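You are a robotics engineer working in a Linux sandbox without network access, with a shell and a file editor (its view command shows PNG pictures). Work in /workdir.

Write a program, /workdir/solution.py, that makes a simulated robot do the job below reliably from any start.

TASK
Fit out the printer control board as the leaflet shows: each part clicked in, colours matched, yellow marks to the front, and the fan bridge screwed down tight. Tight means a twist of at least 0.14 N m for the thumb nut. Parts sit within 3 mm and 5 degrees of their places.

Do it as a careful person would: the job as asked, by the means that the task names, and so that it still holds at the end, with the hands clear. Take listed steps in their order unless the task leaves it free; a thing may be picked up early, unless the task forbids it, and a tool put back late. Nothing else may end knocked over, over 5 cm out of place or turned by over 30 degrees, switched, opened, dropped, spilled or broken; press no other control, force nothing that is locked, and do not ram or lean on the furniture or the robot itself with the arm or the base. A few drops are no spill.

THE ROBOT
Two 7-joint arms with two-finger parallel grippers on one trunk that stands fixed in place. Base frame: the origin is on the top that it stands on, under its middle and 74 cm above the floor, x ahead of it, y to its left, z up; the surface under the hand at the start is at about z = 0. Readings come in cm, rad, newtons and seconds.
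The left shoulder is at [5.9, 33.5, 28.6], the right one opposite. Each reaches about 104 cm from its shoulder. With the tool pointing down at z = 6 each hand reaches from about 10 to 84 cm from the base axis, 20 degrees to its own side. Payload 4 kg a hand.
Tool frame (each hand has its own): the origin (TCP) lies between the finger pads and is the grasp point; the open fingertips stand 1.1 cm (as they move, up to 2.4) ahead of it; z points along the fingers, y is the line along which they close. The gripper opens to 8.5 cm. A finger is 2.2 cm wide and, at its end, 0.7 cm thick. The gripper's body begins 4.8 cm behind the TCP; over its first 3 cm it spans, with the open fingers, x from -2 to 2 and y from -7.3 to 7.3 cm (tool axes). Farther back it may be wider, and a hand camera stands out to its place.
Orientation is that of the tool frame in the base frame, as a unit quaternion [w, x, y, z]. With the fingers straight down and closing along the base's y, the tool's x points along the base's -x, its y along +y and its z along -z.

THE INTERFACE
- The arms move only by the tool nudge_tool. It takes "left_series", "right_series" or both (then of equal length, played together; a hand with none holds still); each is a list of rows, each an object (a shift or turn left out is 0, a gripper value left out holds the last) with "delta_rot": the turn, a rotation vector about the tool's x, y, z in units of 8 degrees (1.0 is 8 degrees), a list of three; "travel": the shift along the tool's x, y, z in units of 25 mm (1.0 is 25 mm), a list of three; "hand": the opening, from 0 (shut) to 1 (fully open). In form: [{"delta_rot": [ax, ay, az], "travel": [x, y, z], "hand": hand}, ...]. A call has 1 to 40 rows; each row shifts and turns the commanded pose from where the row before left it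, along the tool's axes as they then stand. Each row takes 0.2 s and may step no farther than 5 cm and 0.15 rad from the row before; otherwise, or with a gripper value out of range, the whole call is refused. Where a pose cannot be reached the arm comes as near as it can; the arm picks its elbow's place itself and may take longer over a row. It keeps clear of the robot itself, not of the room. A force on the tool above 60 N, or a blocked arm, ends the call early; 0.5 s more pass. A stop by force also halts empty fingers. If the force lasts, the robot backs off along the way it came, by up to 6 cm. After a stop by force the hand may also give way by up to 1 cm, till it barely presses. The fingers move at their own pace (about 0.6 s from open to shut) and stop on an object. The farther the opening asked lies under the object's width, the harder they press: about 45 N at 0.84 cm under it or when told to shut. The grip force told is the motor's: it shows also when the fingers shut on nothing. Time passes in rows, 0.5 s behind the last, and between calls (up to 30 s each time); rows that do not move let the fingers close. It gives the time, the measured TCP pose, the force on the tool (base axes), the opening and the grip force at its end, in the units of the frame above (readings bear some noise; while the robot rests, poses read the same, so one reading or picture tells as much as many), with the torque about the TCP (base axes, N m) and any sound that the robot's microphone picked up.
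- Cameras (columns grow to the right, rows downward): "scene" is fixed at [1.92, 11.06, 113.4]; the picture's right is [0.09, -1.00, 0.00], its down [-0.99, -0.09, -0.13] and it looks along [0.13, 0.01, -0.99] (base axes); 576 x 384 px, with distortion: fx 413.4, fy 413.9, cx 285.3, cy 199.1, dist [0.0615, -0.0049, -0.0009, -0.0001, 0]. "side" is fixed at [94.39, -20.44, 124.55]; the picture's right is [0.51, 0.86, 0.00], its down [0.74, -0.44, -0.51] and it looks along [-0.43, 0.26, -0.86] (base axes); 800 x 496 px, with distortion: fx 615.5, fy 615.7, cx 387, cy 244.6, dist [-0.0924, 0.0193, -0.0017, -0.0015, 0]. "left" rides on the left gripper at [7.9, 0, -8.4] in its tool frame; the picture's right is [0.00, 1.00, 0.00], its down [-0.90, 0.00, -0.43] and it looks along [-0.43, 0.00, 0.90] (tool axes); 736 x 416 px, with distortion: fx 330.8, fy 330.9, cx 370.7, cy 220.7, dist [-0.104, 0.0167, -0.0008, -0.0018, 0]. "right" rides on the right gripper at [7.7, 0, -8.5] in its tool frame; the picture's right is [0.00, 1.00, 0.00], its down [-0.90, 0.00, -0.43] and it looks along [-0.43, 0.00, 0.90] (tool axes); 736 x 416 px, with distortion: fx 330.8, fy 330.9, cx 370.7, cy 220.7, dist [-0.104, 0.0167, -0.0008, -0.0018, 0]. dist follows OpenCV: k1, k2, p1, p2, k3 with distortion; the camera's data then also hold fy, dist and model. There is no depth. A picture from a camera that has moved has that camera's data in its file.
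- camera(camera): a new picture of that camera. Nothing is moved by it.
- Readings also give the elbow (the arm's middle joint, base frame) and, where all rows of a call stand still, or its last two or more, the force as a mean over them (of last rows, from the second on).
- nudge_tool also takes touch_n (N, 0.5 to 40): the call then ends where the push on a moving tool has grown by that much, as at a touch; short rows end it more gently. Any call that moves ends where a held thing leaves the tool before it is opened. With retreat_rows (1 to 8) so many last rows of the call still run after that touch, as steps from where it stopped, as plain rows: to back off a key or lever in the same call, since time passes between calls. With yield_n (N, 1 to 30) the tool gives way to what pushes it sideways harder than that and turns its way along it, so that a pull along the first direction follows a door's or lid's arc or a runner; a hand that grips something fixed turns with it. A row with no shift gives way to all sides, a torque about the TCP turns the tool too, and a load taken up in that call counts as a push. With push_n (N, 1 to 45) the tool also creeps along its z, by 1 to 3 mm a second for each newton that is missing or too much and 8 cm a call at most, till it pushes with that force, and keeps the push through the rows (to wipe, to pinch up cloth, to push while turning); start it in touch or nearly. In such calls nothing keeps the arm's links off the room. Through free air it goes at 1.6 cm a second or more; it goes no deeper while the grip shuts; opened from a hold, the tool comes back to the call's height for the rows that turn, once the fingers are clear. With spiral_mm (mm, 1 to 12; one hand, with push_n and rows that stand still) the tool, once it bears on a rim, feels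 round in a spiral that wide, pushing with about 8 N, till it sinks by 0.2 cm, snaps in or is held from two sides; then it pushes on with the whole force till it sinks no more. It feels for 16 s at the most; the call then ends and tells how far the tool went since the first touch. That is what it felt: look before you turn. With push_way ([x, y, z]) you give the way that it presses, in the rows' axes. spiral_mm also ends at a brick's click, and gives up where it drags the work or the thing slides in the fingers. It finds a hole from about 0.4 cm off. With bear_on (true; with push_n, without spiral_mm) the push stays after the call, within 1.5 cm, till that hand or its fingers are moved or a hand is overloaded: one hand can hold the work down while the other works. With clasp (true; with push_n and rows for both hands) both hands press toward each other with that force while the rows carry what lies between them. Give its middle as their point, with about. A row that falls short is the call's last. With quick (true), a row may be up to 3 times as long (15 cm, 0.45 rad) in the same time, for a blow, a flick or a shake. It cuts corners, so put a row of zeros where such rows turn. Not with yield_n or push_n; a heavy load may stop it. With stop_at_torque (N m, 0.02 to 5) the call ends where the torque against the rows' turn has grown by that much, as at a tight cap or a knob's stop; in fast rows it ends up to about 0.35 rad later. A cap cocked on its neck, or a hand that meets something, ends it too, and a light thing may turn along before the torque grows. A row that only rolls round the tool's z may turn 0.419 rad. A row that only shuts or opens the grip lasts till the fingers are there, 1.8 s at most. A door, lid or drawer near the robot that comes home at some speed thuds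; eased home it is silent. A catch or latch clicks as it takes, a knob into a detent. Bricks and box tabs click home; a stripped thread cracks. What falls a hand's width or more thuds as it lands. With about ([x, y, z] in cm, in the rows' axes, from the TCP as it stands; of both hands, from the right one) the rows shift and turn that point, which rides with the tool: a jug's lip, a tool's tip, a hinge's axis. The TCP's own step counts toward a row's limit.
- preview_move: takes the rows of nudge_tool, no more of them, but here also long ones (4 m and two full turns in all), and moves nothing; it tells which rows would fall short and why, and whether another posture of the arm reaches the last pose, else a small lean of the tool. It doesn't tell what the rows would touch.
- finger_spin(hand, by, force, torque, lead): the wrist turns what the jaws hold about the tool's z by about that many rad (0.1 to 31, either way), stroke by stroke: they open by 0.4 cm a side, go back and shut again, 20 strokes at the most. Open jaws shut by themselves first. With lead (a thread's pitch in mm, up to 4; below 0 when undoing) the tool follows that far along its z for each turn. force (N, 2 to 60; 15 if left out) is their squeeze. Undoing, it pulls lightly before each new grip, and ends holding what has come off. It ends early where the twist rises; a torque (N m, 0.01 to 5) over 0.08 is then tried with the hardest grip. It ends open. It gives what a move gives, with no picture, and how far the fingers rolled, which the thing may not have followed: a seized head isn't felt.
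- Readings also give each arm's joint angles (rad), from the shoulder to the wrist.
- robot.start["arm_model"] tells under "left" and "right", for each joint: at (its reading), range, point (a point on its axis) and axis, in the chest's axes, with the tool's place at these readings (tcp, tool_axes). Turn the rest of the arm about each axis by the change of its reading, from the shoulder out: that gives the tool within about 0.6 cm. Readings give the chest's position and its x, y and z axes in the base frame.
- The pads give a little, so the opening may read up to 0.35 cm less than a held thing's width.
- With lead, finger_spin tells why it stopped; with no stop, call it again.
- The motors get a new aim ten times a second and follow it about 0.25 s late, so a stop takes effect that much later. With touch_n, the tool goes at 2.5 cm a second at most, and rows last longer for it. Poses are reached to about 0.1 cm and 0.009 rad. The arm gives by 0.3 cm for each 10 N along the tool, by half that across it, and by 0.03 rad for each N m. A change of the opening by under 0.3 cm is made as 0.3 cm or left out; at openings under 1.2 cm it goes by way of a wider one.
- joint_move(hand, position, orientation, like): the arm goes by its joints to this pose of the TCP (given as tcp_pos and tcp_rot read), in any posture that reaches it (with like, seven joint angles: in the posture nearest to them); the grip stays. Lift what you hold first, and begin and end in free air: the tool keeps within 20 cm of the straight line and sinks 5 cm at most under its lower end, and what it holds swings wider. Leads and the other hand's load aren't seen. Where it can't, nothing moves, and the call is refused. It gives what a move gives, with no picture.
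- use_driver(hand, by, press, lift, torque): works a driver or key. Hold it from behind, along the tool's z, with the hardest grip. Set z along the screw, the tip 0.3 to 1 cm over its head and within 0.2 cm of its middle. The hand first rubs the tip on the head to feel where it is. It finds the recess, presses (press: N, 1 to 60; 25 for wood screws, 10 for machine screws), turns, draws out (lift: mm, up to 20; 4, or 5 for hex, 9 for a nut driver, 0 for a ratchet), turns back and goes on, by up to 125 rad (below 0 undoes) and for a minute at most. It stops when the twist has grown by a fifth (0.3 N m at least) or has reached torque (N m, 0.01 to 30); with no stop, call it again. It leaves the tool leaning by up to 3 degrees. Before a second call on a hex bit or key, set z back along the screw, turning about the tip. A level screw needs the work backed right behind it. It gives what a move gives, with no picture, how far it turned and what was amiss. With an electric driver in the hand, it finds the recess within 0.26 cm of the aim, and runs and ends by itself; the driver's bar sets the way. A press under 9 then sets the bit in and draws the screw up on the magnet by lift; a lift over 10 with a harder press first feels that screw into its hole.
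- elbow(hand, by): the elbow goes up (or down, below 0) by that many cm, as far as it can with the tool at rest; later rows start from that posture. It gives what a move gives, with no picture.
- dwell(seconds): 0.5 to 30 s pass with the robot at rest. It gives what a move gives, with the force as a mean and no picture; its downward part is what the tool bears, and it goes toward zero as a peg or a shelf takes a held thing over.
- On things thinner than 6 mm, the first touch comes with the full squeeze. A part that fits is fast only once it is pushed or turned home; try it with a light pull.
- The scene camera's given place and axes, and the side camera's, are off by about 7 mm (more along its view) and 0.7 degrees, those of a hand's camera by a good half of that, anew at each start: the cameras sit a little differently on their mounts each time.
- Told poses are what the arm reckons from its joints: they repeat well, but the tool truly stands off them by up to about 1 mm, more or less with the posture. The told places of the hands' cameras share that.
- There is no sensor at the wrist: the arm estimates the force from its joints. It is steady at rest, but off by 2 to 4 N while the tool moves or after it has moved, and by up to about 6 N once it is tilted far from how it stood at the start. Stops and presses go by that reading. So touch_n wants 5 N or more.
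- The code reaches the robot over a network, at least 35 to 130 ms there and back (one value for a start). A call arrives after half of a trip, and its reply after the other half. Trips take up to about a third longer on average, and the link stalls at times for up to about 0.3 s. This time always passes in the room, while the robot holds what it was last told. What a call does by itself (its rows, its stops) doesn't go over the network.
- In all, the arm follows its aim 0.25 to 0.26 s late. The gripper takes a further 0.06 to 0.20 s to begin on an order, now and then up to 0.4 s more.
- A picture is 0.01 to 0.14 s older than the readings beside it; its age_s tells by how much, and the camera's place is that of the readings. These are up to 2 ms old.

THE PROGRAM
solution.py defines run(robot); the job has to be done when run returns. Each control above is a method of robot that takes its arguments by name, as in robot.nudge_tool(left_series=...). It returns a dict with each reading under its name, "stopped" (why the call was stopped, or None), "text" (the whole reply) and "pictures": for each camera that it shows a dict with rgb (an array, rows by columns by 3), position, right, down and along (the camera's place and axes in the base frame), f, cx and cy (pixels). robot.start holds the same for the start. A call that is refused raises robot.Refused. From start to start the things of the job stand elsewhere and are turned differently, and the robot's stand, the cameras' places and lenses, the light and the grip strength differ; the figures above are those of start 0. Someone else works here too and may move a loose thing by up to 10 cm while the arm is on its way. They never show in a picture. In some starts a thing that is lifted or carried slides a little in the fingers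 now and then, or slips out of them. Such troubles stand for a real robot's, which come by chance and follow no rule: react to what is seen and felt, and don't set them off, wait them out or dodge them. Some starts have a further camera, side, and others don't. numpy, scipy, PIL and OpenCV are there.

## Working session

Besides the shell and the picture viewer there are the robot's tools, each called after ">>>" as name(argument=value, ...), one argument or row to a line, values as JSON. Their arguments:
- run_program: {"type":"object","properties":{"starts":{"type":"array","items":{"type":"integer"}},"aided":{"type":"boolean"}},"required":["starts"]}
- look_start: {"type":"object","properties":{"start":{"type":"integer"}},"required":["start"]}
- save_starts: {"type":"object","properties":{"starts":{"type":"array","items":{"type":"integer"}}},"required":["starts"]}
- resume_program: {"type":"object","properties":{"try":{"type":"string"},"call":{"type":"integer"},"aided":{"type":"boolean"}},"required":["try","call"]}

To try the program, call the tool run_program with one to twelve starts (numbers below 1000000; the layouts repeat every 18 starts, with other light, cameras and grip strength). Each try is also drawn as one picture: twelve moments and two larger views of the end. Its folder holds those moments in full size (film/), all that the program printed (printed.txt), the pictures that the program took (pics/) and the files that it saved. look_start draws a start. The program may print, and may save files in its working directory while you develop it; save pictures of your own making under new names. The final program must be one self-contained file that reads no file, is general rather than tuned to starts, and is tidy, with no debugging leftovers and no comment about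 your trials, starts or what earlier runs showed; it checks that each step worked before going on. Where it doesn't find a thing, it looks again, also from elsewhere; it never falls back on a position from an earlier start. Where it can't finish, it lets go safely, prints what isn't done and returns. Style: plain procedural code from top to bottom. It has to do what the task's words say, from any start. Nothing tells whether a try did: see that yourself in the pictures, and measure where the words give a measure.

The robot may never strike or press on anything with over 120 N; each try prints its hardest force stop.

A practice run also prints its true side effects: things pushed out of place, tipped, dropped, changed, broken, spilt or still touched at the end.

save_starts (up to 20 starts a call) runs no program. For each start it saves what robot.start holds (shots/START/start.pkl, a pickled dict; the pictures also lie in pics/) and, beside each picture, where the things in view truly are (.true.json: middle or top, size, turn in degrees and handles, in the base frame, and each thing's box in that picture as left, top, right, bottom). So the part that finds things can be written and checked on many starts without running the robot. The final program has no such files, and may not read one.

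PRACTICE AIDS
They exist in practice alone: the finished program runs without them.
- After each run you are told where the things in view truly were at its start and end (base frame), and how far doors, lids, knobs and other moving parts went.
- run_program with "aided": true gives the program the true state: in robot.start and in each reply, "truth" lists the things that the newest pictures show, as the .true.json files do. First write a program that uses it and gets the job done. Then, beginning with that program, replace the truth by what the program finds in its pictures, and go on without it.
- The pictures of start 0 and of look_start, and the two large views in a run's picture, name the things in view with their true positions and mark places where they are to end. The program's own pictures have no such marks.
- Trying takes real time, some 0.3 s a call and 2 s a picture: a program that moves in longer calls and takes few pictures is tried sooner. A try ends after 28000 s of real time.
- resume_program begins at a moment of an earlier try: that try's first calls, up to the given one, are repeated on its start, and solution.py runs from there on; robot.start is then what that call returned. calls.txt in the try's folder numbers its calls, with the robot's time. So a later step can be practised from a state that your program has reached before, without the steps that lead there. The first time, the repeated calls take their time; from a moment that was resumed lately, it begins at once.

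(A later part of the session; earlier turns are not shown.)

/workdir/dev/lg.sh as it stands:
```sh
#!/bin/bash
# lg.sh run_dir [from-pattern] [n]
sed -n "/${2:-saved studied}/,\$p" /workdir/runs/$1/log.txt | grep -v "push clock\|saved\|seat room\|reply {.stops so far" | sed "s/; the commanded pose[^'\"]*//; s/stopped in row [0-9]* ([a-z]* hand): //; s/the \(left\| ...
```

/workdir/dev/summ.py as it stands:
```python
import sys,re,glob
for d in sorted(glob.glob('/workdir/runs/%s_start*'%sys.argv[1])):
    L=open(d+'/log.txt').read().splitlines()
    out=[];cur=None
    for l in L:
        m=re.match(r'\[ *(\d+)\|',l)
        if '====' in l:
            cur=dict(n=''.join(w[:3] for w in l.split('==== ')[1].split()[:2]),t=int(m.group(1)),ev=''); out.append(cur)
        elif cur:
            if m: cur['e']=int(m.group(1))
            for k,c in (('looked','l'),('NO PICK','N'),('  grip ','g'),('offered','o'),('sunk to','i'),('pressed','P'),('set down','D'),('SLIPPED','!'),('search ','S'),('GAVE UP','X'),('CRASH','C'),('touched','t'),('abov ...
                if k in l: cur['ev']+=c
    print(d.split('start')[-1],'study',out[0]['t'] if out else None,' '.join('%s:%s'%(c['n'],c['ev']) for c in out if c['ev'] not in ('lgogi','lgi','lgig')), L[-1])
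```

View /workdir/runs/027_start153/film.png

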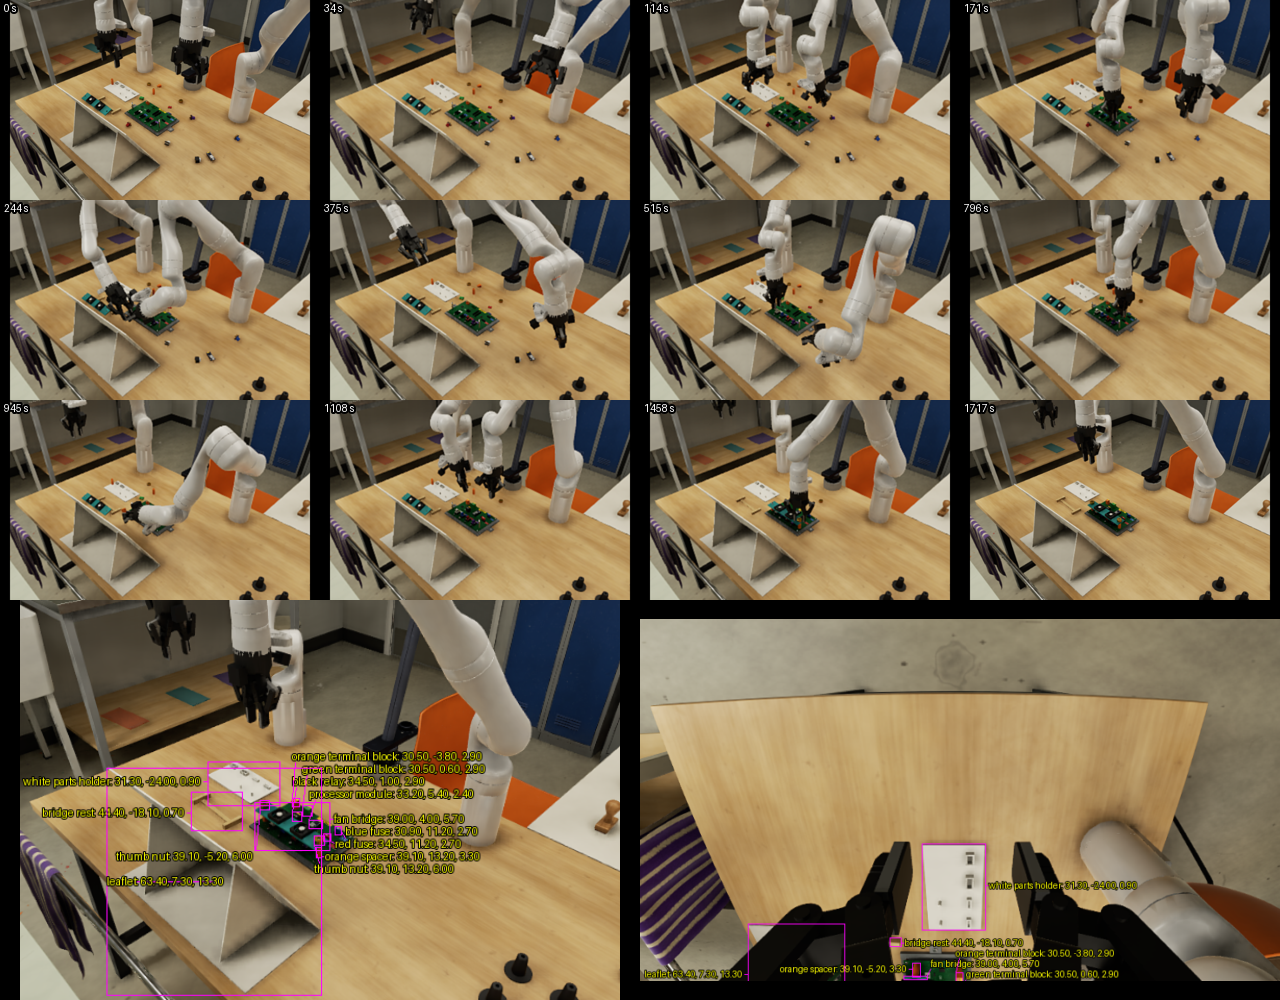

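```bash
cd /workdir/dev; python3 summ.py 027; W=170 ./lg.sh ../runs/027_start153 "==== purple" 60 | grep -E "====|pressed|sunk" | head; grep -E "====|pressed|sunk" ../runs/027_start153/log.txt | head -16 | cut -c1-150
```

```text
152 study 70 purste:lgogiP redste:lgogiP bluste:lgogiP whiste:lgogiP rel:lgogiP promod:lgiP redfus:lgDlgogiP blufus:lgDlgogiP orater:lgogiP greter:lgogiP [1646|1579] cpu 196.78
153 study 72 purste:lgogiP redste:lgogiPlgiiP bluste:lgogiP whiste:lgogiP rel:lgogiP promod:lgiPlgiP redfus:lgogiP blufus:ltlgiP orater:lgoogiP greter:lgogiP [1717|1513] cpu 216.15
154 study 71 purste:lgogiP redste:lgogiP bluste:lgogiP whiste:lgogiP rel:lgogiP promod:lgiiP redfus:lgogiP blufus:lgogog!SlgDlgogiP orater:lgoogiP greter:lgoogiP [1653|1514] cpu 219.41
[ 72] ==== purple stepper driver
[ 185] sunk to [-0.06 0. -0.01] of 0.60 clicks 1
[ 195] pressed [ 0. 0.04 -0.03] [-3.7 -5. 20.5] 1
[ 196] ==== red stepper driver
[ 271] sunk to [ 0.23 -0.07 -0.28] of 0.60 clicks 0
[ 284] pressed [ 0.03 -0.05 -0.3 ] [-9. 3.3 39.1] 0
[ 328] sunk to [ 0.09 -0.4 0.02] of 0.60 clicks 0
[  72| 146] ==== purple stepper driver
[ 185| 228]    sunk to [-0.06  0.   -0.01] of 0.60 clicks 1
[ 195| 234]    pressed [ 0.    0.04 -0.03] [-3.7 -5.  20.5] 1
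[ 196| 235] ==== red stepper driver
[ 271| 302]    sunk to [ 0.23 -0.07 -0.28] of 0.60 clicks 0
[ 284| 310]    pressed [ 0.03 -0.05 -0.3 ] [-9.   3.3 39.1] 0
[ 328| 350]    sunk to [ 0.09 -0.4   0.02] of 0.60 clicks 0
[ 355| 374]    sunk to [-0.13  0.06  0.07] of 0.60 clicks 0
[ 364| 380]    pressed [ 0.08 -0.02 -0.03] [-2.8  2.5 19.7] 1
[ 366| 380] ==== blue stepper driver
[ 437| 446]    sunk to [-0.09  0.02 -0.05] of 0.60 clicks 1
[ 446| 451]    pressed [-0.05  0.04 -0.  ] [-3.8 -2.4 19.9] 1
[ 448| 452] ==== white stepper driver
[ 512| 512]    sunk to [-0.08 -0.02 -0.03] of 0.60 clicks 1
[ 522| 518]    pressed [0.05 0.02 0.  ] [-2.8 -1.  19.4] 1
[ 523| 519] ==== relay
```

```bash
cd /workdir/dev; cat src/00_head.py src/10_geometry.py src/19_table.py src/20_paints.py src/21_models.py src/22_parts.py src/30_camera.py
```

```text
"""Fit out the printer control board with two arms and their hand cameras.

Lengths are in cm, angles in rad, and poses are 4 x 4 matrices in the base frame unless their
name says otherwise. A part's own z points up and its yellow mark to -y once it is fitted.
"""
import itertools
from types import SimpleNamespace as Record

import cv2
import numpy as np
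from scipy.spatial import ConvexHull
from scipy.spatial.transform import Rotation


# ---------------------------------------------------------------- geometry

X, Y, Z = np.eye(3)
DEG = np.pi / 180
DOWN = np.diag([-1.0, 1.0, -1.0])


def unit(v):
    return v / np.maximum(np.linalg.norm(v, axis=-1, keepdims=True), 1e-12)


def turn(vector):
    """Rotation matrices for one rotation vector or many."""
    vector = np.array(vector, float)
    return Rotation.from_rotvec(vector.reshape(-1, 3)).as_matrix().reshape(vector.shape + (3,))


def turn_vector(rot):
    return Rotation.from_matrix(rot.reshape(-1, 3, 3)).as_rotvec().reshape(rot.shape[:-1])


def angle_between(a, b):
    return np.arccos(np.clip(((a * b).sum((-1, -2)) - 1) / 2, -1, 1))


def pose(rot=np.eye(3), at=(0, 0, 0)):
    rot, at = np.asarray(rot), np.asarray(at)
    result = np.zeros(np.broadcast_shapes(rot.shape[:-2], at.shape[:-1]) + (4, 4))
    result[..., :3, :3], result[..., :3, 3], result[..., 3, 3] = rot, at, 1
    return result


def shift(x=0.0, y=0.0, z=0.0):
    return pose(at=(x, y, z))


def twist(six):
    return pose(turn(six[..., 3:6]), six[..., :3])


def inverse(frame):
    rot = np.swapaxes(frame[..., :3, :3], -1, -2)
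    return pose(rot, -(rot @ frame[..., :3, 3:])[..., 0])


def carry(frame, points):
    """Points given in a frame, in the axes that the frame stands in."""
    if frame.ndim == 2:
        return points @ frame[:3, :3].T + frame[:3, 3]
    return points @ np.swapaxes(frame[..., :3, :3], -1, -2) + frame[..., None, :3, 3]


def sphere_points(count):
    k = np.arange(count) + 0.5
    z = 1 - 2 * k / count
    return np.stack([np.sqrt(1 - z * z) * np.cos(2.39996 * k), np.sqrt(1 - z * z) * np.sin(2.39996 * k), z], 1)


def box(paint, x, y, low, high, width, depth):
    return paint, (x, y, (low + high) / 2), (width / 2, depth / 2, (high - low) / 2), False


def rod(paint, x, y, low, high, diameter):
    return paint, (x, y, (low + high) / 2), (diameter / 2, diameter / 2, (high - low) / 2), True


def shape(solids):
    """A rigid thing made of upright boxes and rods, each in one paint."""
    paint, middle, half, is_round = zip(*solids)
    return Record(paint=np.array([PAINT_NAMES.index(p) for p in paint]), middle=np.array(middle, float),
                  half=np.array(half, float), round=np.array(is_round), cache={})


def is_ring(thing):
    return thing.round.all()


def is_reversible(thing):
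    """Whether a thing is the same upside down."""
    return is_ring(thing) and np.ptp(thing.middle[:, 2]) < 0.01


def bounds(thing):
    return (thing.middle - thing.half).min(0), (thing.middle + thing.half).max(0)


def cast(thing, origin, rays):
    """How far each ray goes till it meets the thing, and the solid that it meets (-1 for none)."""
    start = (origin[..., None, :] - thing.middle).astype(np.float32)
    way = np.where(np.abs(rays) < 1e-7, 1e-7, rays)[:, None, :].astype(np.float32)
    half = thing.half.astype(np.float32)
    centre = [-start[..., k] / way[..., k] for k in range(3)]
    spread = [half[:, k] / np.abs(way[..., k]) for k in range(3)]
    near = np.maximum(centre[0] - spread[0], centre[1] - spread[1])
    far = np.minimum(centre[0] + spread[0], centre[1] + spread[1])
    if thing.round.any():
        ox, oy, dx, dy = start[..., thing.round, 0], start[..., thing.round, 1], way[..., 0], way[..., 1]
        flat = dx * dx + dy * dy
        chord = (flat * half[thing.round, 0] ** 2 - (ox * dy - oy * dx) ** 2) / flat ** 2
        chord = np.sign(chord) * np.sqrt(np.abs(chord))
        near[:, thing.round] = -(ox * dx + oy * dy) / flat - chord
        far[:, thing.round] = -(ox * dx + oy * dy) / flat + chord
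    near, far = np.maximum(near, centre[2] - spread[2]), np.minimum(far, centre[2] + spread[2])
    near = np.where((near <= far) & (far > 0), near, np.inf)
    reach = near.min(1)
    return reach, np.where(np.isfinite(reach), near.argmin(1), -1)


def distance_to(thing, points):
    """Signed distance from points in the thing's frame to its surface."""
    offset = np.abs(points[:, None, :].astype(np.float32) - thing.middle.astype(np.float32))
    x, y, z = (offset[..., k] - thing.half[:, k].astype(np.float32) for k in range(3))
    if thing.round.any():
        x[:, thing.round] = np.hypot(offset[:, thing.round, 0], offset[:, thing.round, 1]) - thing.half[thing.round, 0]
        y[:, thing.round] = -9
    outside = np.sqrt(np.maximum(x, 0) ** 2 + np.maximum(y, 0) ** 2 + np.maximum(z, 0) ** 2)
    return (outside + np.minimum(np.maximum(np.maximum(x, y), z), 0)).min(1)


def cell_middles(half, step):
    count = max(1, int(round(2 * half / step)))
    return (np.arange(count) + 0.5) / count * 2 - 1


# ---------------------------------------------------------------- what things look like

# Each paint in four tones from shade to glare: red, green, blue and its two spreads in hue (per cent).
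PAINTS = {
    "wood": ((98, 74, 45, 3, 6), (130, 101, 65, 3, 5), (174, 140, 95, 3, 3), (197, 168, 120, 3, 3)),
    "black": ((2, 1, 1, 16, 6), (12, 10, 8, 16, 16), (31, 27, 25, 10, 15), (72, 66, 61, 9, 21)),
    "white": ((94, 89, 80, 5, 5), (140, 137, 128, 5, 5), (208, 211, 207, 5, 5), (230, 238, 239, 5, 5)),
    "metal": ((75, 72, 68, 7, 10), (113, 113, 112, 5, 5), (186, 186, 184, 5, 5), (247, 262, 277, 5, 5)),
    "grey": ((49, 47, 44, 5, 5), (62, 62, 60, 5, 5), (83, 84, 85, 5, 5), (119, 119, 119, 5, 5)),
    "board": ((4, 41, 11, 15, 7), (10, 58, 22, 17, 7), (32, 77, 41, 14, 7), (164, 188, 174, 6, 5)),
    "yellow": ((76, 49, 8, 8, 31), (117, 86, 24, 5, 26), (222, 198, 70, 5, 11), (248, 224, 92, 5, 6)),
    "brass": ((73, 40, 3, 9, 28), (104, 71, 15, 9, 22), (177, 135, 43, 5, 10), (261, 242, 112, 5, 11)),
    "red": ((41, 3, 2, 21, 11), (83, 16, 12, 34, 16), (145, 41, 39, 19, 7), (202, 104, 101, 15, 7)),
    "blue": ((5, 8, 30, 18, 19), (18, 28, 63, 31, 27), (45, 68, 131, 15, 12), (92, 111, 172, 6, 7)),
    "purple": ((14, 4, 16, 13, 20), (37, 17, 47, 11, 29), (77, 49, 110, 8, 17), (117, 93, 140, 5, 9)),
    "green": ((9, 32, 4, 36, 18), (21, 63, 22, 33, 9), (49, 119, 56, 11, 6), (71, 142, 78, 7, 5)),
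    "orange": ((80, 23, 3, 9, 15), (116, 43, 9, 6, 13), (169, 80, 33, 5, 15), (215, 124, 67, 5, 6)),
    "teal": ((27, 82, 81, 23, 5), (34, 99, 99, 18, 5), (50, 120, 118, 10, 5), (68, 138, 136, 7, 5)),
    "navy": ((11, 11, 17, 9, 14), (19, 20, 28, 5, 15), (38, 37, 45, 6, 12), (79, 78, 85, 5, 20)),
    "pale": ((72, 49, 21, 3, 6), (111, 87, 54, 3, 6), (185, 159, 111, 3, 3), (211, 189, 139, 3, 3)),
    "paper": ((71, 68, 56, 8, 6), (112, 105, 92, 6, 5), (175, 164, 148, 5, 5), (194, 189, 178, 5, 5)),
    "hole": ((6, 0, 0, 19, 5), (17, 3, 1, 33, 11), (41, 9, 1, 37, 25), (63, 55, 51, 17, 20)),
    "pins": ((29, 13, 2, 15, 17), (56, 36, 13, 6, 25), (118, 88, 42, 5, 18), (218, 190, 107, 5, 9)),
}
PAINT_NAMES = list(PAINTS) + ["vague", "open", "label"]
WOOD, BLACK, YELLOW, PALE, PINS, VAGUE, OPEN = map(
    PAINT_NAMES.index, ("wood", "black", "yellow", "pale", "pins", "vague", "open"))
PAINT_COLOURS = np.array([tones[2][:3] for tones in PAINTS.values()] + [(128, 128, 128)] * 3) / 255
LEVELS = 56


def hue_and_light(colours):
    red, green, blue = np.moveaxis(np.log(colours + 0.06), -1, 0)
    return np.stack([red - green, blue - green, (red + green + blue) / 3], -1).astype(np.float32)


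def paint_table():
    """The likelihood of every colour under each paint. Anything may be vague; a label may be as bright as a part."""
    levels = 1.5 * ((np.arange(LEVELS) + 0.5) / LEVELS) ** 2
    colours = hue_and_light(np.stack(np.meshgrid(levels, levels, levels, indexing="ij"), -1)).T.copy()
    table = []
    for tones in np.array(list(PAINTS.values())):
        stops = np.c_[hue_and_light(tones[:, :3] / 255), tones[:, 3:] / 100]
        stops = np.c_[stops, np.full(4, 0.06 + 0.05 * np.ptp(stops[:, 2]))].astype(np.float32)
        total = 0
        for tone in np.concatenate([np.linspace(a, b, 4) for a, b in zip(stops, stops[1:])]):
            near = 1 / (1 + sum(((colours[k] - tone[k]) / tone[3 + k]) ** 2 for k in range(3)) / 5)
            total = total + (near * near) ** 2 / tone[3:].prod() / 12
        table.append(total.T)
    vague = np.mean(table, 0) + 1
    label = np.max([vague] + [table[PAINT_NAMES.index(name)] for name in ("red", "blue", "purple", "green")], 0)
    return np.stack(table + [vague, vague, label], -1).astype(np.float32)


PAINT_TABLE = paint_table()


def paint_odds(colours):
    index = (np.sqrt(np.clip(colours / 1.5, 0, 0.999)) * LEVELS).astype(int)
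    return PAINT_TABLE[index[..., 0], index[..., 1], index[..., 2]]


def finger_tip(gap):
    """How far the fingertips stand ahead of the TCP."""
    return np.sqrt(5.75 ** 2 - (gap / 2 - 0.55) ** 2) - 3.32


def finger_shape(gap):
    tip, face = finger_tip(gap), gap / 2
    solids = [box("vague", 0, 0, -9, -4.8, 5, 9)]
    for side in (-1, 1):
        solids += [box("black", 0, side * (face + 0.06), tip - 3.75, tip, 2.2, 0.12),
                   box("grey", 0, side * (face + 0.41), tip - 3.75, tip, 2.2, 0.58),
                   box("vague", 0, side * (face + 1.0), tip - 4, tip - 0.6, 1.5, 0.6),
                   box("vague", 0, side * (face + 1.7), tip - 8, tip - 3.6, 3.6, 4.2)]
    return shape(solids)


BOARD_HEIGHT = 1.6
SOCKET_TOP = 0.82
STUD_TOP = 4.75
DRIVER_PLACES = {"purple": -5.7, "red": -1.9, "blue": 1.9, "white": 5.7}


def board_shape():
    solids = [box("board", 0, 0, -0.16, 0, 21, 13), box("vague", 0, 0, -0.95, -0.16, 20, 12),
              box("grey", 0, 0, -BOARD_HEIGHT, -0.95, 23, 14.6), box("vague", 0, 0, -BOARD_HEIGHT, -0.952, 27.4, 2.4),
              box("yellow", -1.4, -5.95, 0, 0.004, 4.6, 0.8),
              box("label", 3.4, -4.8, 0, 1.0, 2.3, 1.06), box("vague", 7.8, -4.8, 0, 1.002, 1.52, 0.8),
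              box("orange", 7.8, -4.8, 0, 1.0, 1.78, 1.06)]
    for colour, x in DRIVER_PLACES.items():
        solids += [box("black", x + side * 0.64, 3.8, 0, SOCKET_TOP, 0.48, 2.27) for side in (-1, 1)]
        solids += [box("white" if colour == "white" else "label", x, 1.9, 0, 0.004, 2.0, 1.1),
                   rod("black", x, 5.8, 0, 0.71, 0.55), rod("white", x, 5.8, 0.71, 0.72, 0.55)]
    for side in (-1, 1):
        solids += [box("black", -1.4 + side * 0.762, -2.2, 0, SOCKET_TOP, 0.49, 4.03),
                   box("black", 3.0 + side * 0.505, -0.8, 0, SOCKET_TOP, 0.56, 1.48),
                   box("black", -7.2, -2.6 + side * 1.8, 0, SOCKET_TOP, 2.0, 0.65),
                   box("label", -9.2, -2.6 + side * 1.8, 0, 0.004, 2.0, 1.1),
                   rod("vague", side * 9.2, 3.8, 0, STUD_TOP, 0.5), rod("vague", side * 12.7, 0, -0.95, -0.65, 0.95)]
    solids += [box("black", x, y, 0, 0.1, width, depth) for x, y, width, depth in (
        (-4.4, 0.2, 0.6, 0.5), (-4.4, -2.2, 0.8, 1.4), (6.2, 0.4, 1.0, 0.4), (7.8, -1.2, 1.2, 1.2))]
    return shape(solids)


def holder_shape():
    solids = [box("white", 0, 0, 0, 0.58, 19, 10)] + [rod("white", x, 2.6, 0.58, 1.8, 0.5) for x in (-7.15, -2.38)]
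    for x, width, depth, height in ((-7.15, 2.2, 0.82, 1.25), (-2.38, 2.2, 0.82, 1.25),
                                    (2.4, 2.58, 1.36, 1.46), (7.12, 2.0, 1.36, 1.46)):
        solids += [box("white", x, -2.6, 0.58, height, width, depth),
                   box("grey", x, -2.6, 0.58, height + 0.003, width - 0.42, depth - 0.42)]
    return shape(solids)


BOARD, HOLDER = board_shape(), holder_shape()
TABLE = shape([box("wood", 0, 0, -5, 0, 900, 900)])
REST = shape([box("pale", 0, 0, 0, 0.4, 13, 1.1)] + [box("pale", x, 0, 0, 1.38, 1, 5.2) for x in (-7, 7)])
LEAFLET = shape([box("paper", 0, 0.2, 0, 29, 42, 0.4)])
LEAFLET_FOOT = shape([box("paper", 0, 9.65, 0, 0.5, 42, 19.3)] +
                     [box("paper", 0, 10.5 + 0.3 * z, z, z + 4, 34, 15 - 0.6 * z) for z in (0, 4, 8, 12)])
LEAFLET_LEAN = pose(turn(-29.4 * DEG * X), (0, 0, 0.6))


def driver_shape(paint):
    solids = [box(paint, 0, 0, 0.25, 0.41, 1.52, 2.04), box(paint, 0, 0.25, 0.41, 1.7, 0.92, 1.2),
              box("yellow", 0, -0.84, 0.41, 0.43, 1.0, 0.3)]
    for x in (-0.635, 0.635):
        solids += [box("black", x, 0, 0, 0.25, 0.25, 2.04), box("pins", x, 0, -0.6, 0, 0.07, 1.85)]
    if paint == "white":
        solids.append(box("vague", 0, 0, 0.245, 0.25, 1.02, 1.9))
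    return shape(solids)


def relay_shape():
    return shape([box("black", 0, 0, 0, 1.6, 1.58, 1.99), box("yellow", 0, -0.78, 1.6, 1.62, 1.4, 0.3),
                  box("vague", 0, 0.15, 1.6, 1.61, 1.3, 1.0)] +
                 [box("metal", x, 0, -0.63, 0, 0.06, 1.0) for x in (-0.505, 0.505)])


def processor_shape():
    solids = [box("navy", 0, 0, 0.25, 0.41, 1.8, 4.4), box("yellow", 0, -2.0, 0.41, 0.43, 1.2, 0.3)]
    for y, top, width, depth in ((0.6, 0.68, 1.18, 1.53), (1.92, 0.68, 0.7, 0.65)):
        solids += [box("navy", 0, y, 0.41, top - 0.01, width, depth), box("metal", 0, y, top - 0.01, top, width, depth)]
    for x in (-0.762, 0.762):
        solids += [box("black", x, 0, 0, 0.25, 0.25, 3.81), box("pins", x, 0, -0.62, 0, 0.07, 3.63),
                   box("vague", x, 0, 0.41, 0.45, 0.16, 3.7)]
    return shape(solids)


def fuse_shape(paint):
    return shape([box(paint, 0, 0, 0, 1.12, 1.85, 0.38), box(paint, 0, 0, 1.12, 1.3, 1.91, 0.51)] +
                 [box("metal", x, 0, -0.64, 0, 0.5, 0.07) for x in (-0.46, 0.46)])


def terminal_shape(paint, width):
    return shape([box(paint, 0, 0, 0, 1.39, width, 1.4), box(paint, 0, 0, -0.81, 0, width - 0.18, 0.6),
                  box("yellow", 0, -0.52, 1.39, 1.41, width - 0.2, 0.27),
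                  box("vague", 0, 0.1, 1.39, 1.4, width - 0.25, 0.35)])


def spacer_shape():
    return shape([rod("orange", 0, 0, 0, 3.4, 1.3), rod("hole", 0, 0, -0.003, 3.403, 0.65)])


def nut_shape():
    return shape([rod("brass", 0, 0, 0.4, 1.3, 2.15), rod("brass", 0, 0, 0, 0.4, 1.16),
                  rod("hole", 0, 0, -0.003, 1.303, 0.63)])


def bridge_shape():
    solids = [box("teal", 0, 0, 0, 0.4, 20.6, 4.4)]
    for side in (-1, 1):
        solids += [box("black", side * 3.8, 0, 0.4, 1.4, 4, 4), rod("white", side * 3.8, 0, 1.4, 1.41, 1.3),
                   rod("hole", side * 9.2, 0, -0.003, 0.403, 0.74)]
    return shape(solids)


# ---------------------------------------------------------------- pictures

def make_view(picture, mount):
    """A picture with its camera's data. mount is the shared correction of that camera's place."""
    axes = np.stack([picture[k] for k in ("right", "down", "along")], 1)
    told = pose(Rotation.from_matrix(axes).as_matrix(), np.array(picture["position"], float))
    return Record(image=np.ascontiguousarray(picture["rgb"]), told=told, mount=mount, hiders=[],
                  focal=np.array([picture["f"], picture.get("fy", picture["f"])], float),
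                  centre=np.array([picture["cx"], picture["cy"]], float),
                  lens=np.array(picture.get("dist", np.zeros(5)), float))


def table_gain(image, usual, tolerance):
    """Factors that bring the wood in a picture to its true colour; the usual ones if it shows too little wood."""
    tint = np.log((image[::3, ::3].reshape(-1, 3) + 0.5) * usual / PAINT_COLOURS[WOOD])
    wood = tint[(np.abs(tint - tint[:, 1:2]).max(1) < tolerance) & (tint[:, 1] > -0.7)]
    if len(wood) < 0.06 * len(tint):
        return usual.astype(np.float32)
    return (usual / np.exp(np.median(wood - wood[:, 1:2], 0) + np.percentile(wood[:, 1], 60))).astype(np.float32)


def camera_pose(view):
    return view.told @ twist(view.mount)


def project(view, points, camera=None):
    """Pixels and depths of base-frame points."""
    camera = camera_pose(view) if camera is None else camera
    seen = (points - camera[:3, 3]) @ camera[:3, :3]
    depth = seen[..., 2]
    x, y = (np.clip(seen[..., k] / np.maximum(depth, 1e-3), -1.8, 1.8) for k in (0, 1))
    k1, k2, p1, p2, k3 = view.lens
    r2 = x * x + y * y
    gain = 1 + r2 * (k1 + r2 * (k2 + r2 * k3))
    bent = np.stack([x * gain + 2 * p1 * x * y + p2 * (r2 + 2 * x * x),
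                     y * gain + 2 * p2 * x * y + p1 * (r2 + 2 * y * y)], -1)
    return bent * view.focal + view.centre, depth


def pixel_rays(view, pixels):
    matrix = np.array([[view.focal[0], 0, view.centre[0]], [0, view.focal[1], view.centre[1]], [0, 0, 1]])
    flat = cv2.undistortPoints(np.asarray(pixels, float).reshape(-1, 1, 2), matrix, view.lens)[:, 0]
    return unit(np.c_[flat, np.ones(len(flat))]) @ camera_pose(view)[:3, :3].T


def in_picture(view, pixel, depth, margin):
    size = np.array(view.image.shape[1::-1]) - 1
    return (depth > 1) & (pixel >= margin).all(-1) & (pixel <= size - margin).all(-1)


def sample(image, pixel):
    return cv2.remap(image, pixel.astype(np.float32), None, cv2.INTER_LINEAR,
                     borderMode=cv2.BORDER_REPLICATE).astype(np.float32)
```

```bash
cd /workdir/dev; cat src/31_edges.py src/32_regions.py src/33_find.py 
```

```text
def edge_points(thing, eye, step):
    """Points on the outlines of the thing's solids as seen from an eye: solid, place in it, direction."""
    solids, places, directions = [], [], []
    for k, half in enumerate(thing.half):
        if thing.round[k]:
            angle = np.pi * cell_middles(np.pi * half[0], min(step, half[0]))
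            ring = np.stack([np.cos(angle), np.sin(angle), 0 * angle], 1)
            lines = [(ring + side * Z, np.cross(Z, ring)) for side in (-1, 1)]
            across = unit(np.cross(Z, eye - thing.middle[k] + 1e-6 * X))
            lines += [(side * across + cell_middles(half[2], step)[:, None] * Z, Z) for side in (-1, 1)]
        else:
            lines = [(cell_middles(half[i], step)[:, None] * a + s * b + t * c, a)
                     for i, (a, b, c) in enumerate(((X, Y, Z), (Y, Z, X), (Z, X, Y))) if half[i] > 0.1
                     for s in (-1, 1) for t in (-1, 1)]
        for place, direction in lines:
            solids.append(np.full(len(place), k))
            places.append(place)
            directions.append(np.broadcast_to(direction, place.shape))
    return np.concatenate(solids), np.concatenate(places), np.concatenate(directions)


def paint_along(thing, frame, eye, rays, hiders):
    """Range and paint that each ray meets first; hiders are (thing, pose) pairs, and OPEN is none."""
    reach, paint = np.full(len(rays), np.inf), np.full(len(rays), OPEN)
    own = np.zeros(len(rays), bool)
    for k, (other, other_frame) in enumerate([(thing, frame)] + list(hiders)):
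        low, high = bounds(other)
        middle, radius = carry(other_frame, (low + high) / 2) - eye, np.linalg.norm(high - low) / 2
        near = np.flatnonzero(middle @ middle - np.maximum(rays @ middle, 0) ** 2 < radius ** 2)
        if len(near):
            far, solid = cast(other, carry(inverse(other_frame), eye), rays[near] @ other_frame[:3, :3])
            hit = far < reach[near]
            reach[near[hit]], paint[near[hit]], own[near[hit]] = far[hit], other.paint[solid[hit]], k == 0
    return reach, paint, own


def match_edges(view, thing, frame, search, step, hiders):
    """Pair points on the thing's colour edges with the nearest fitting edge in the picture."""
    camera = camera_pose(view)
    eye = camera[:3, 3]
    solid, place, direction = edge_points(thing, carry(inverse(frame), eye), step)
    local = thing.middle[solid] + thing.half[solid] * place
    points = carry(frame, local)
    pixel, depth = project(view, points, camera)
    keep = in_picture(view, pixel, depth, search + 3)
    keep[keep] = paint_along(thing, frame, eye, unit(points[keep] - eye), hiders)[0] > \
        np.linalg.norm(points[keep] - eye, axis=1) - 0.04
    solid, place, local, points, pixel, depth = (a[keep] for a in (solid, place, local, points, pixel, depth))
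    direction = direction[keep] @ frame[:3, :3].T
    sideways = unit(np.cross(points - eye, direction)) * depth[:, None] / view.focal[0]
    sides = [paint_along(thing, frame, eye, unit(points + by * sideways - eye), hiders)
             for by in (-2.0, -0.7, 0.7, 2.0)]
    before, after = sides[1][1], sides[2][1]
    bend = np.minimum(sides[0][0], 999) + np.minimum(sides[3][0], 999) - 2 * np.linalg.norm(points - eye, axis=1)
    crease = sides[1][2] & sides[2][2] & (np.abs(bend) > 2 * depth / view.focal[0])
    keep = ((before != after) | crease) & (sides[0][1] == before) & (sides[3][1] == after)
    keep &= (sides[1][2] | (before == OPEN)) & (sides[2][2] | (after == OPEN)) | \
        (sides[1][2] & (sides[2][0] > sides[1][0])) | (sides[2][2] & (sides[1][0] > sides[2][0]))
    keep &= ((before < PINS) | (before == OPEN)) & ((after < PINS) | (after == OPEN))
    if not keep.any():
        return None
    solid, place, local, points, pixel, direction, sideways, before, after = (
        a[keep] for a in (solid, place, local, points, pixel, direction, sideways, before, after))
    along = unit(project(view, points + 0.01 * direction, camera)[0] - pixel)
    normal = np.stack([-along[:, 1], along[:, 0]], 1)
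    normal *= np.sign(((project(view, points + sideways, camera)[0] - pixel) * normal).sum(1))[:, None]
    offsets = np.arange(-search - 2, search + 2.1, 0.5)
    line = pixel[:, None] + offsets[:, None] * normal[:, None]
    profile = sum(sample(view.image, line + by * along[:, None]) for by in (-1, 0, 1)) * view.gain / 3
    first = np.where((before == OPEN)[:, None], profile[:, :3].mean(1), PAINT_COLOURS[before])
    second = np.where((after == OPEN)[:, None], profile[:, -3:].mean(1), PAINT_COLOURS[after])
    crease = before == after
    profile = profile ** 2 / (profile.max(1, keepdims=True) + profile.min(1, keepdims=True) + 0.01)
    rise = ((profile[:, 4:] - profile[:, :-4]) * unit(second - first * ~crease[:, None])[:, None]).sum(2)
    rise[crease] = np.abs(rise[crease])
    offsets = offsets[2:-2]
    peaks = (rise[:, 1:-1] >= rise[:, :-2]) & (rise[:, 1:-1] > rise[:, 2:])
    best = (np.where(peaks, rise[:, 1:-1], 0) * np.exp(-0.5 * (offsets[1:-1] / search) ** 2)).argmax(1) + 1
    row = np.arange(len(best))
    left, top, right = rise[row, best - 1], rise[row, best], rise[row, best + 1]
    found = offsets[best] + 0.25 * (left - right) / np.minimum(left - 2 * top + right, -1e-6)
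    weight = np.where(peaks[row, best - 1], np.clip((top - 0.02) / 0.12, 0, 1), 0)
    return Record(view=view, solid=solid, place=place, local=local, normal=normal, weight=weight, crease=crease,
                  target=(pixel * normal).sum(1) + np.clip(found, -search - 1, search + 1))


def edge_errors(match, frame, camera):
    return (project(match.view, carry(frame, match.local), camera)[0] * match.normal).sum(1) - match.target


def solve(errors, weight, start, spread, scale, mean=0.0):
    """Robust least squares for pixel errors, with a normal prior of the given spread on each unknown."""
    value = np.array(start, float)
    base = errors(value)
    slope = np.stack([(errors(value + 1e-4 * e) - base) / 1e-4 for e in np.eye(len(value))], 1)
    change = np.zeros(len(value))
    for soft in (3 * scale, 2 * scale, scale, scale, scale):
        trust = weight / (1 + ((base + slope @ change) / soft) ** 2) ** 2
        change = -np.linalg.solve(slope.T @ (trust[:, None] * slope) + np.diag(1 / np.square(spread)),
                                  slope.T @ (trust * base) + (value - mean) / np.square(spread))
    return value + change


def fit_edges(thing, frame, views, searches, step, spread=(0.5, 0.5, 0.5, 0.2, 0.2, 0.2), axes=None, known=()):
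    """Refine a pose till the thing's edges lie on those in the views. Gives it with the last matches.

    The spread tells how far it may shift along and turn about the axes, its own if none are given."""
    hinge = pose(frame[:3, :3] if axes is None else axes, carry(frame, np.mean(bounds(thing), 0)))
    rest, change, matches = inverse(hinge) @ frame, np.zeros(6), []
    for search in searches:
        matches = [m for m in (match_edges(v, thing, frame, search, step, v.hiders + list(known)) for v in views) if m]
        if not matches:
            break
        cameras = [camera_pose(m.view) for m in matches]
        change = solve(lambda six: np.concatenate([edge_errors(m, hinge @ twist(six) @ rest, c)
                                                   for m, c in zip(matches, cameras)]),
                       np.concatenate([m.weight for m in matches]), change, np.array(spread), 0.3 * search + 0.2)
        frame = hinge @ twist(change) @ rest
    return frame, matches


def edge_agreement(matches, frame, doubt=1):
    """The share of the expected edge points that have a clear edge within a pixel; doubt counts as so many more."""
    if not matches:
        return 0.0
    agree = np.concatenate([(m.weight * (np.abs(edge_errors(m, frame, camera_pose(m.view))) < 1))[~m.crease]
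                            for m in matches])
    return float(agree.sum() / (len(agree) + doubt))


def directions_index(ways):
    """The cell of a 24 x 12 grid on the sphere that each direction falls into."""
    around = (np.arctan2(ways[..., 1], ways[..., 0]) / (2 * np.pi) % 1 * 24).astype(int) % 24
    return around * 12 + (np.arccos(np.clip(ways[..., 2], -1, 1)) / np.pi * 11.999).astype(int)


def surface_of(thing):
    """Points over the thing's surface, their paints, and the area that each shows in each direction."""
    if "surface" in thing.cache:
        return thing.cache["surface"]
    low, high = bounds(thing)
    step = np.sqrt(((high - low) * np.roll(high - low, 1)).sum() / 200)
    points, normals, areas, paints = [], [], [], []
    for paint, middle, half, is_round in zip(thing.paint, thing.middle, thing.half, thing.round):
        for axis in (2,) if is_round else range(3):
            first, second = np.eye(3)[[axis - 1, axis - 2]] * half
            grid = np.array(list(itertools.product(cell_middles(first.max(), step), cell_middles(second.max(), step))))
            area = 4 * first.max() * second.max() / len(grid)
            grid = grid[np.linalg.norm(grid, axis=1) < (1 if is_round else 2)]
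            for normal in np.eye(3)[axis] * [[-1], [1]]:
                points.append(middle + normal * half + grid @ np.array([first, second]))
                normals.append(np.tile(normal, (len(grid), 1)))
                areas.append(np.full(len(grid), area))
        if is_round:
            grid = np.array(list(itertools.product(cell_middles(np.pi * half[0], step), cell_middles(half[2], step))))
            normals.append(np.c_[np.cos(np.pi * grid[:, 0]), np.sin(np.pi * grid[:, 0]), np.zeros(len(grid))])
            points.append(middle + (normals[-1] + grid[:, 1:] * Z) * half)
            areas.append(np.full(len(grid), 4 * np.pi * half[0] * half[2] / len(grid)))
        paints += [paint] * (sum(map(len, points)) - len(paints))
    points, normals, areas, paints = (*map(np.concatenate, (points, normals, areas)), np.array(paints))
    outer = (distance_to(thing, points + 0.002 * normals) > 0) & (paints != VAGUE) & (areas > 0.1 * step ** 2)
    points, normals, areas, paints = points[outer], normals[outer], areas[outer], paints[outer]
    shown = []
    for around, down in itertools.product((np.arange(24) + 0.5) * np.pi / 12, (np.arange(12) + 0.5) * np.pi / 12):
        way = np.array([np.cos(around) * np.sin(down), np.sin(around) * np.sin(down), np.cos(down)])
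        free = cast(thing, points + 0.002 * normals, np.tile(way, (len(points), 1)))[1] < 0
        shown.append(free * areas * np.maximum(normals @ way, 0))
    thing.cache["surface"] = points.astype(np.float32), paints, np.array(shown, np.float32)
    return thing.cache["surface"]


def evidence(view, centre, radius, known):
    """A close-up of the view around a point, telling for each paint how much better than the known
    things it explains each pixel, and how far off those things are."""
    eye = camera_pose(view)[:3, 3]
    distance, way = np.linalg.norm(centre - eye), unit(centre - eye)
    across = unit(np.cross(camera_pose(view)[:3, 1], way))
    axes = np.stack([across, np.cross(way, across), way], 1)
    span = radius / np.sqrt(max(distance ** 2 - radius ** 2, 0.3 * distance ** 2))
    size = int(np.clip(2 * span * view.focal[0], 24, 110))
    line = span * cell_middles(size / 2, 1)
    rays = unit(np.stack([*np.meshgrid(line, line), np.ones((size, size))], -1)) @ axes.T
    pixel, depth = project(view, eye + distance * rays)
    reach, paint, _ = paint_along(TABLE, pose(), eye, rays.reshape(-1, 3), view.hiders + known)
    reach = np.where(in_picture(view, pixel, depth, 1).ravel(), reach * (rays @ way).ravel(), 0)
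    gain = cv2.GaussianBlur(gain_over(view, pixel, paint).reshape(size, size, -1), (0, 0), 0.7).reshape(size * size, -1)
    return Record(camera=inverse(pose(axes, eye)), size=size, focal=size / 2 / span, gain=gain,
                  distance=np.float32(distance), reach=reach.astype(np.float32), weight=min(1.0, 22 / distance) ** 2,
                  share=(reach.reshape(size, size)[size // 3:-size // 3, size // 3:-size // 3] > distance - radius).mean())


def region_score(thing, frames, closeups):
    """For each pose, the evidence over the area that the thing would show, and that area."""
    points, paints, shown = surface_of(thing)
    total, area = np.zeros(len(frames)), np.zeros(len(frames))
    middle = np.mean(bounds(thing), 0)
    for closeup in closeups:
        seen = (closeup.camera @ frames).astype(np.float32)
        x, y, depth = (seen[:, k, :3] @ points.T + seen[:, k, 3:] for k in range(3))
        column, row = (np.clip(v * closeup.focal / np.maximum(depth, 1) + closeup.size / 2, 0, closeup.size - 1)
                       .astype(np.int32) for v in (x, y))
        index = row * closeup.size + column
        weight = shown[directions_index(unit(inverse(seen)[:, :3, 3] - middle))] * (closeup.reach[index] > depth - 0.3)
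        weight *= (closeup.distance / np.maximum(depth, 1)) ** 2
        total += closeup.weight * (weight * closeup.gain[index, paints]).sum(1)
        area += closeup.weight * weight.sum(1)
    return total, area


def climb(score, frames, pivot, spread, keep, rounds=9, tries=14):
    """Improve many poses by ever smaller random shifts and turns (base axes), dropping the weaker ones."""
    random = np.random.default_rng(2)
    values = score(frames)
    counts = np.geomspace(len(frames), min(keep, len(frames)), rounds).round().astype(int)
    for count, scale in zip(counts, np.geomspace(1, 0.15, rounds)):
        best = np.argsort(-values)[:count]
        frames, values = frames[best], values[best]
        steps = random.normal(size=(count, tries * max(1, 12 // count), 6)) * np.array(spread) * scale
        steps[:, ::2, 3:] *= 0.3
        rots = turn(steps[..., 3:]) @ frames[:, None, :3, :3]
        moved = pose(rots, carry(frames, pivot[None]) + steps[..., :3] - rots @ pivot)
        scores = score(moved.reshape(-1, 4, 4)).reshape(count, -1)
        better = scores.max(1) > values
        frames[better], values[better] = moved[np.arange(count), scores.argmax(1)][better], scores.max(1)[better]
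    order = np.argsort(-values)
    return frames[order], values[order]


# ---------------------------------------------------------------- finding things

GRID_STEP = 0.5
GRID = np.stack(np.meshgrid(np.arange(-10, 70, GRID_STEP), np.arange(-68, 86, GRID_STEP), [0.8]), -1)[:, :, 0]
FLAT = np.array([1, 1, 0, 0, 0, 1])


def gain_over(view, pixel, paint):
    """How much better each paint explains the pixels than the paints that are expected there."""
    odds = paint_odds(sample(view.image, pixel) * view.gain).reshape(len(paint), -1)
    expected = 0.8 * odds[np.arange(len(odds)), paint] + 0.2 * odds[:, VAGUE]
    return np.clip(np.log(0.95 * odds + 0.05 * odds[:, VAGUE:VAGUE + 1]) - np.log(expected)[:, None], -3, 3)


def ground_under(points, known):
    """The height of the board's top for points that are well over it, else that of the table."""
    inside = [(np.abs(carry(inverse(f), points)[..., :2]) < (10, 6)).all(-1) for t, f in known if t is BOARD]
    return BOARD_HEIGHT * np.any(inside + [np.zeros(points.shape[:-1])], 0)


def table_map(views, known):
    """The mean evidence for each paint over a grid just above the table and the board.

    Pale wood hardly differs from the table in colour, so its evidence is that of a light ridge."""
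    total, count, grid = 0, 0.7, GRID + ground_under(GRID, known)[..., None] * Z
    for view in views:
        eye = camera_pose(view)[:3, 3]
        pixel, depth = project(view, grid)
        seen = in_picture(view, pixel, depth, 1).ravel()
        away = (grid - eye).reshape(-1, 3)
        reach, paint = np.zeros(len(away)), np.full(len(away), VAGUE)
        reach[seen], paint[seen], _ = paint_along(TABLE, pose(), eye, unit(away[seen]), view.hiders + known)
        weight = ((reach > np.linalg.norm(away, axis=1) - 2) * unit(away)[:, 2] ** 2).astype(np.float32)
        gain = np.maximum(gain_over(view, pixel, paint), -1)
        light = np.log(sample(view.image, pixel).sum(2) + 20)
        wooden = cv2.erode(((gain[:, VAGUE] < 0.5) & (paint == WOOD)).reshape(light.shape) * 1.0, np.ones((5, 5)))
        gain[:, PALE] = (wooden * np.clip(20 * (light - cv2.GaussianBlur(light, (0, 0), 1.6)), -2, 2)).ravel()
        total, count = total + weight[:, None] * gain, count + weight[:, None]
    return (total / count).reshape(GRID.shape[:2] + (-1,))


def table_outline(evidence_map):
    """Half the length and width of the table's top, and its pose."""
    wood = cv2.erode((evidence_map[..., VAGUE] < -0.3).astype(np.uint8), np.ones((3, 3)))
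    outline = max(cv2.findContours(wood, cv2.RETR_EXTERNAL, cv2.CHAIN_APPROX_SIMPLE)[0], key=cv2.contourArea)
    middle, size, angle = cv2.minAreaRect((GRID[0, 0, :2] + GRID_STEP * outline).astype(np.float32))
    return np.array(size) / 2, pose(turn(angle * DEG * Z), (*middle, 0))


def within_table(table, points):
    """How far points lie within the table's edges."""
    half, frame = table
    return (half - np.abs(carry(inverse(frame), points)[..., :2])).min(-1)


def beyond_table(table):
    """A flat border that stands for whatever is seen past the table's edges."""
    (x, y), frame = table
    return shape([box("vague", side * (x + 49), 0, -1, 0.01, 100, 2 * y + 200) for side in (-1, 1)] +
                 [box("vague", 0, side * (y + 49), -1, 0.012, 2 * x, 100) for side in (-1, 1)]), frame


def tops_of(level, apart, count):
    """The cells of the highest local maxima of a map."""
    window = np.ones((2 * int(apart / GRID_STEP) + 1,) * 2)
    rows, columns = np.nonzero((level == cv2.dilate(level, window)) & (level > 0.1))
    return sorted(zip(rows, columns), key=lambda cell: -level[cell])[:count]


def stamp(level, thing, paint, angles, count):
    """The level poses in which the thing's paint, seen from above, best matches a map."""
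    size = int(np.linalg.norm(np.abs(bounds(thing)).max(0)[:2]) / GRID_STEP) + 4
    line = np.arange(-size, size + 1) * GRID_STEP
    above = np.stack(np.meshgrid(line, line, [50.0]), -1).reshape(-1, 3)
    scores = []
    for angle in angles:
        solid = cast(thing, above @ turn(angle * Z), np.tile(-Z, (len(above), 1)))[1].reshape(len(line), -1)
        around = cv2.dilate((solid >= 0) * 1.0, np.ones((5, 5))) * (solid < 0)
        kernel = (solid >= 0) * (thing.paint[solid] == PAINT_NAMES.index(paint)) - 0.7 * around
        scores.append(cv2.filter2D(level.astype(np.float32), -1, kernel, borderType=cv2.BORDER_CONSTANT))
    scores = np.array(scores)
    return [pose(turn(angles[scores[:, row, column].argmax()] * Z), GRID[row, column] * [1, 1, 0])
            for row, column in tops_of(scores.max(0), 6, count)]


def layer(evidence_map, *paints):
    return evidence_map[..., [PAINT_NAMES.index(p) for p in paints]].max(2).astype(np.float32)


def best_views(views, point, known, count):
    """The views that show a point best."""
    worth = []
    for view in views:
        eye = camera_pose(view)[:3, 3]
        points = point + np.array([[0, 0, 0], [1, 1, 0], [1, -1, 0], [-1, 1, 0], [-1, -1, 0]]) * 0.8
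        reach = paint_along(TABLE, pose(), eye, unit(points - eye), view.hiders + known)[0]
        distance = np.linalg.norm(point - eye)
        worth.append((in_picture(view, *project(view, points), 4) & (reach > distance - 3.5)).mean() ** 2 / distance)
    return [views[k] for k in np.argsort(worth)[::-1][:count] if worth[k] > 0.1 * max(worth)]


def yaws(count, full=2 * np.pi):
    return turn(np.arange(count)[:, None] * full / count * Z)


def scorer(thing, views, centre, radius, known):
    closeups = [evidence(view, centre, radius, known) for view in views]
    return lambda frames: region_score(thing, frames, closeups)[0]


def match_board(view, frame, slack):
    """The board's edges matched in one view, whose camera may be off by the slack; None if they don't fit."""
    score = scorer(BOARD, [view], frame[:3, 3], 16, [])
    frame = climb(score, frame[None].copy(), np.zeros(3), FLAT * slack * [1, 1, 0, 0, 0, 0.03], 1, 6, 5)[0][0]
    frame, matches = fit_edges(BOARD, frame, [view], (5, 4, 3, 2), 0.3, (1, 1, 1, 0.02, 0.02, 0.05))
    if matches and len(matches[0].weight) > 150 and edge_agreement(matches, frame) > 0.35:
        return matches[0]
    return None


def match_fingers(view):
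    """The fingers' edges matched in a view, from the best of several first guesses."""
    fingers, bare = view.hiders[0][0], Record(**{**vars(view), "hiders": []})
    score = scorer(fingers, [bare], view.tool[:3, 3], 8, [])
    frame = climb(score, view.tool[None].copy(), np.zeros(3), [0.4, 0.4, 0.4, 0, 0, 0], 1, 6, 5)[0][0]
    ray = unit(frame[:3, 3] - view.told[:3, 3])
    fits = [fit_edges(fingers, pose(at=by * ray) @ frame, [bare], (9, 6, 4, 3, 2), 0.15, (1, 1, 1, 0.01, 0.01, 0.01))
            for by in (-0.4, 0.4, 1.2)]
    frame, matches = max(fits, key=lambda fit: edge_agreement(fit[1], fit[0]))
    return matches[0] if edge_agreement(matches, frame) > 0.4 else None


def calibrate(hands, views, board):
    """Correct the hand cameras' mounts from the fingers and the board; gives the board's pose.

    Each view may see the board a little aside, by the arm's own error in that posture."""
    showing = [v for v in views if in_picture(v, *project(v, board[:3, 3]), 0)]
    on_board = [m for m in (match_board(v, board, 0.7) for v in showing) if m]
    on_fingers = [m for m in map(match_fingers, views[::2]) if m]
    matches, names = on_board + on_fingers, [hand.name for hand in hands]

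    def errors(value):
        changes = twist(value.reshape(-1, 6))
        frames = list(board @ changes[2] @ changes[3:]) + [m.view.tool for m in on_fingers]
        return np.concatenate([edge_errors(m, frame, m.view.told @ changes[names.index(m.view.hand)])
                               for m, frame in zip(matches, frames)])

    spread = np.ravel([(0.5, 0.5, 0.5, 0.01, 0.01, 0.01)] * 2 + [(2, 2, 0.004, 1e-5, 1e-5, 0.1)] +
                      [(0.06, 0.06, 0.06, 0.001, 0.001, 0.002)] * len(on_board))
    value = np.zeros(len(spread))
    for scale in (10, 3, 1.2):
        value = solve(errors, 0.2 * np.concatenate([m.weight for m in matches]), value, spread, scale)
    hands[0].mount[:], hands[1].mount[:] = value[:6], value[6:12]
    log("calibrate", len(on_board), len(showing), len(on_fingers), value[:18], np.linalg.norm(value[18:].reshape(-1, 6)[:, :3], axis=1), [round(float(np.median(np.abs(edge_errors(m, m.view.tool, camera_pose(m.view))))), 1) for m in on_fingers])  #DBG
    return board @ twist(value[12:18])
```

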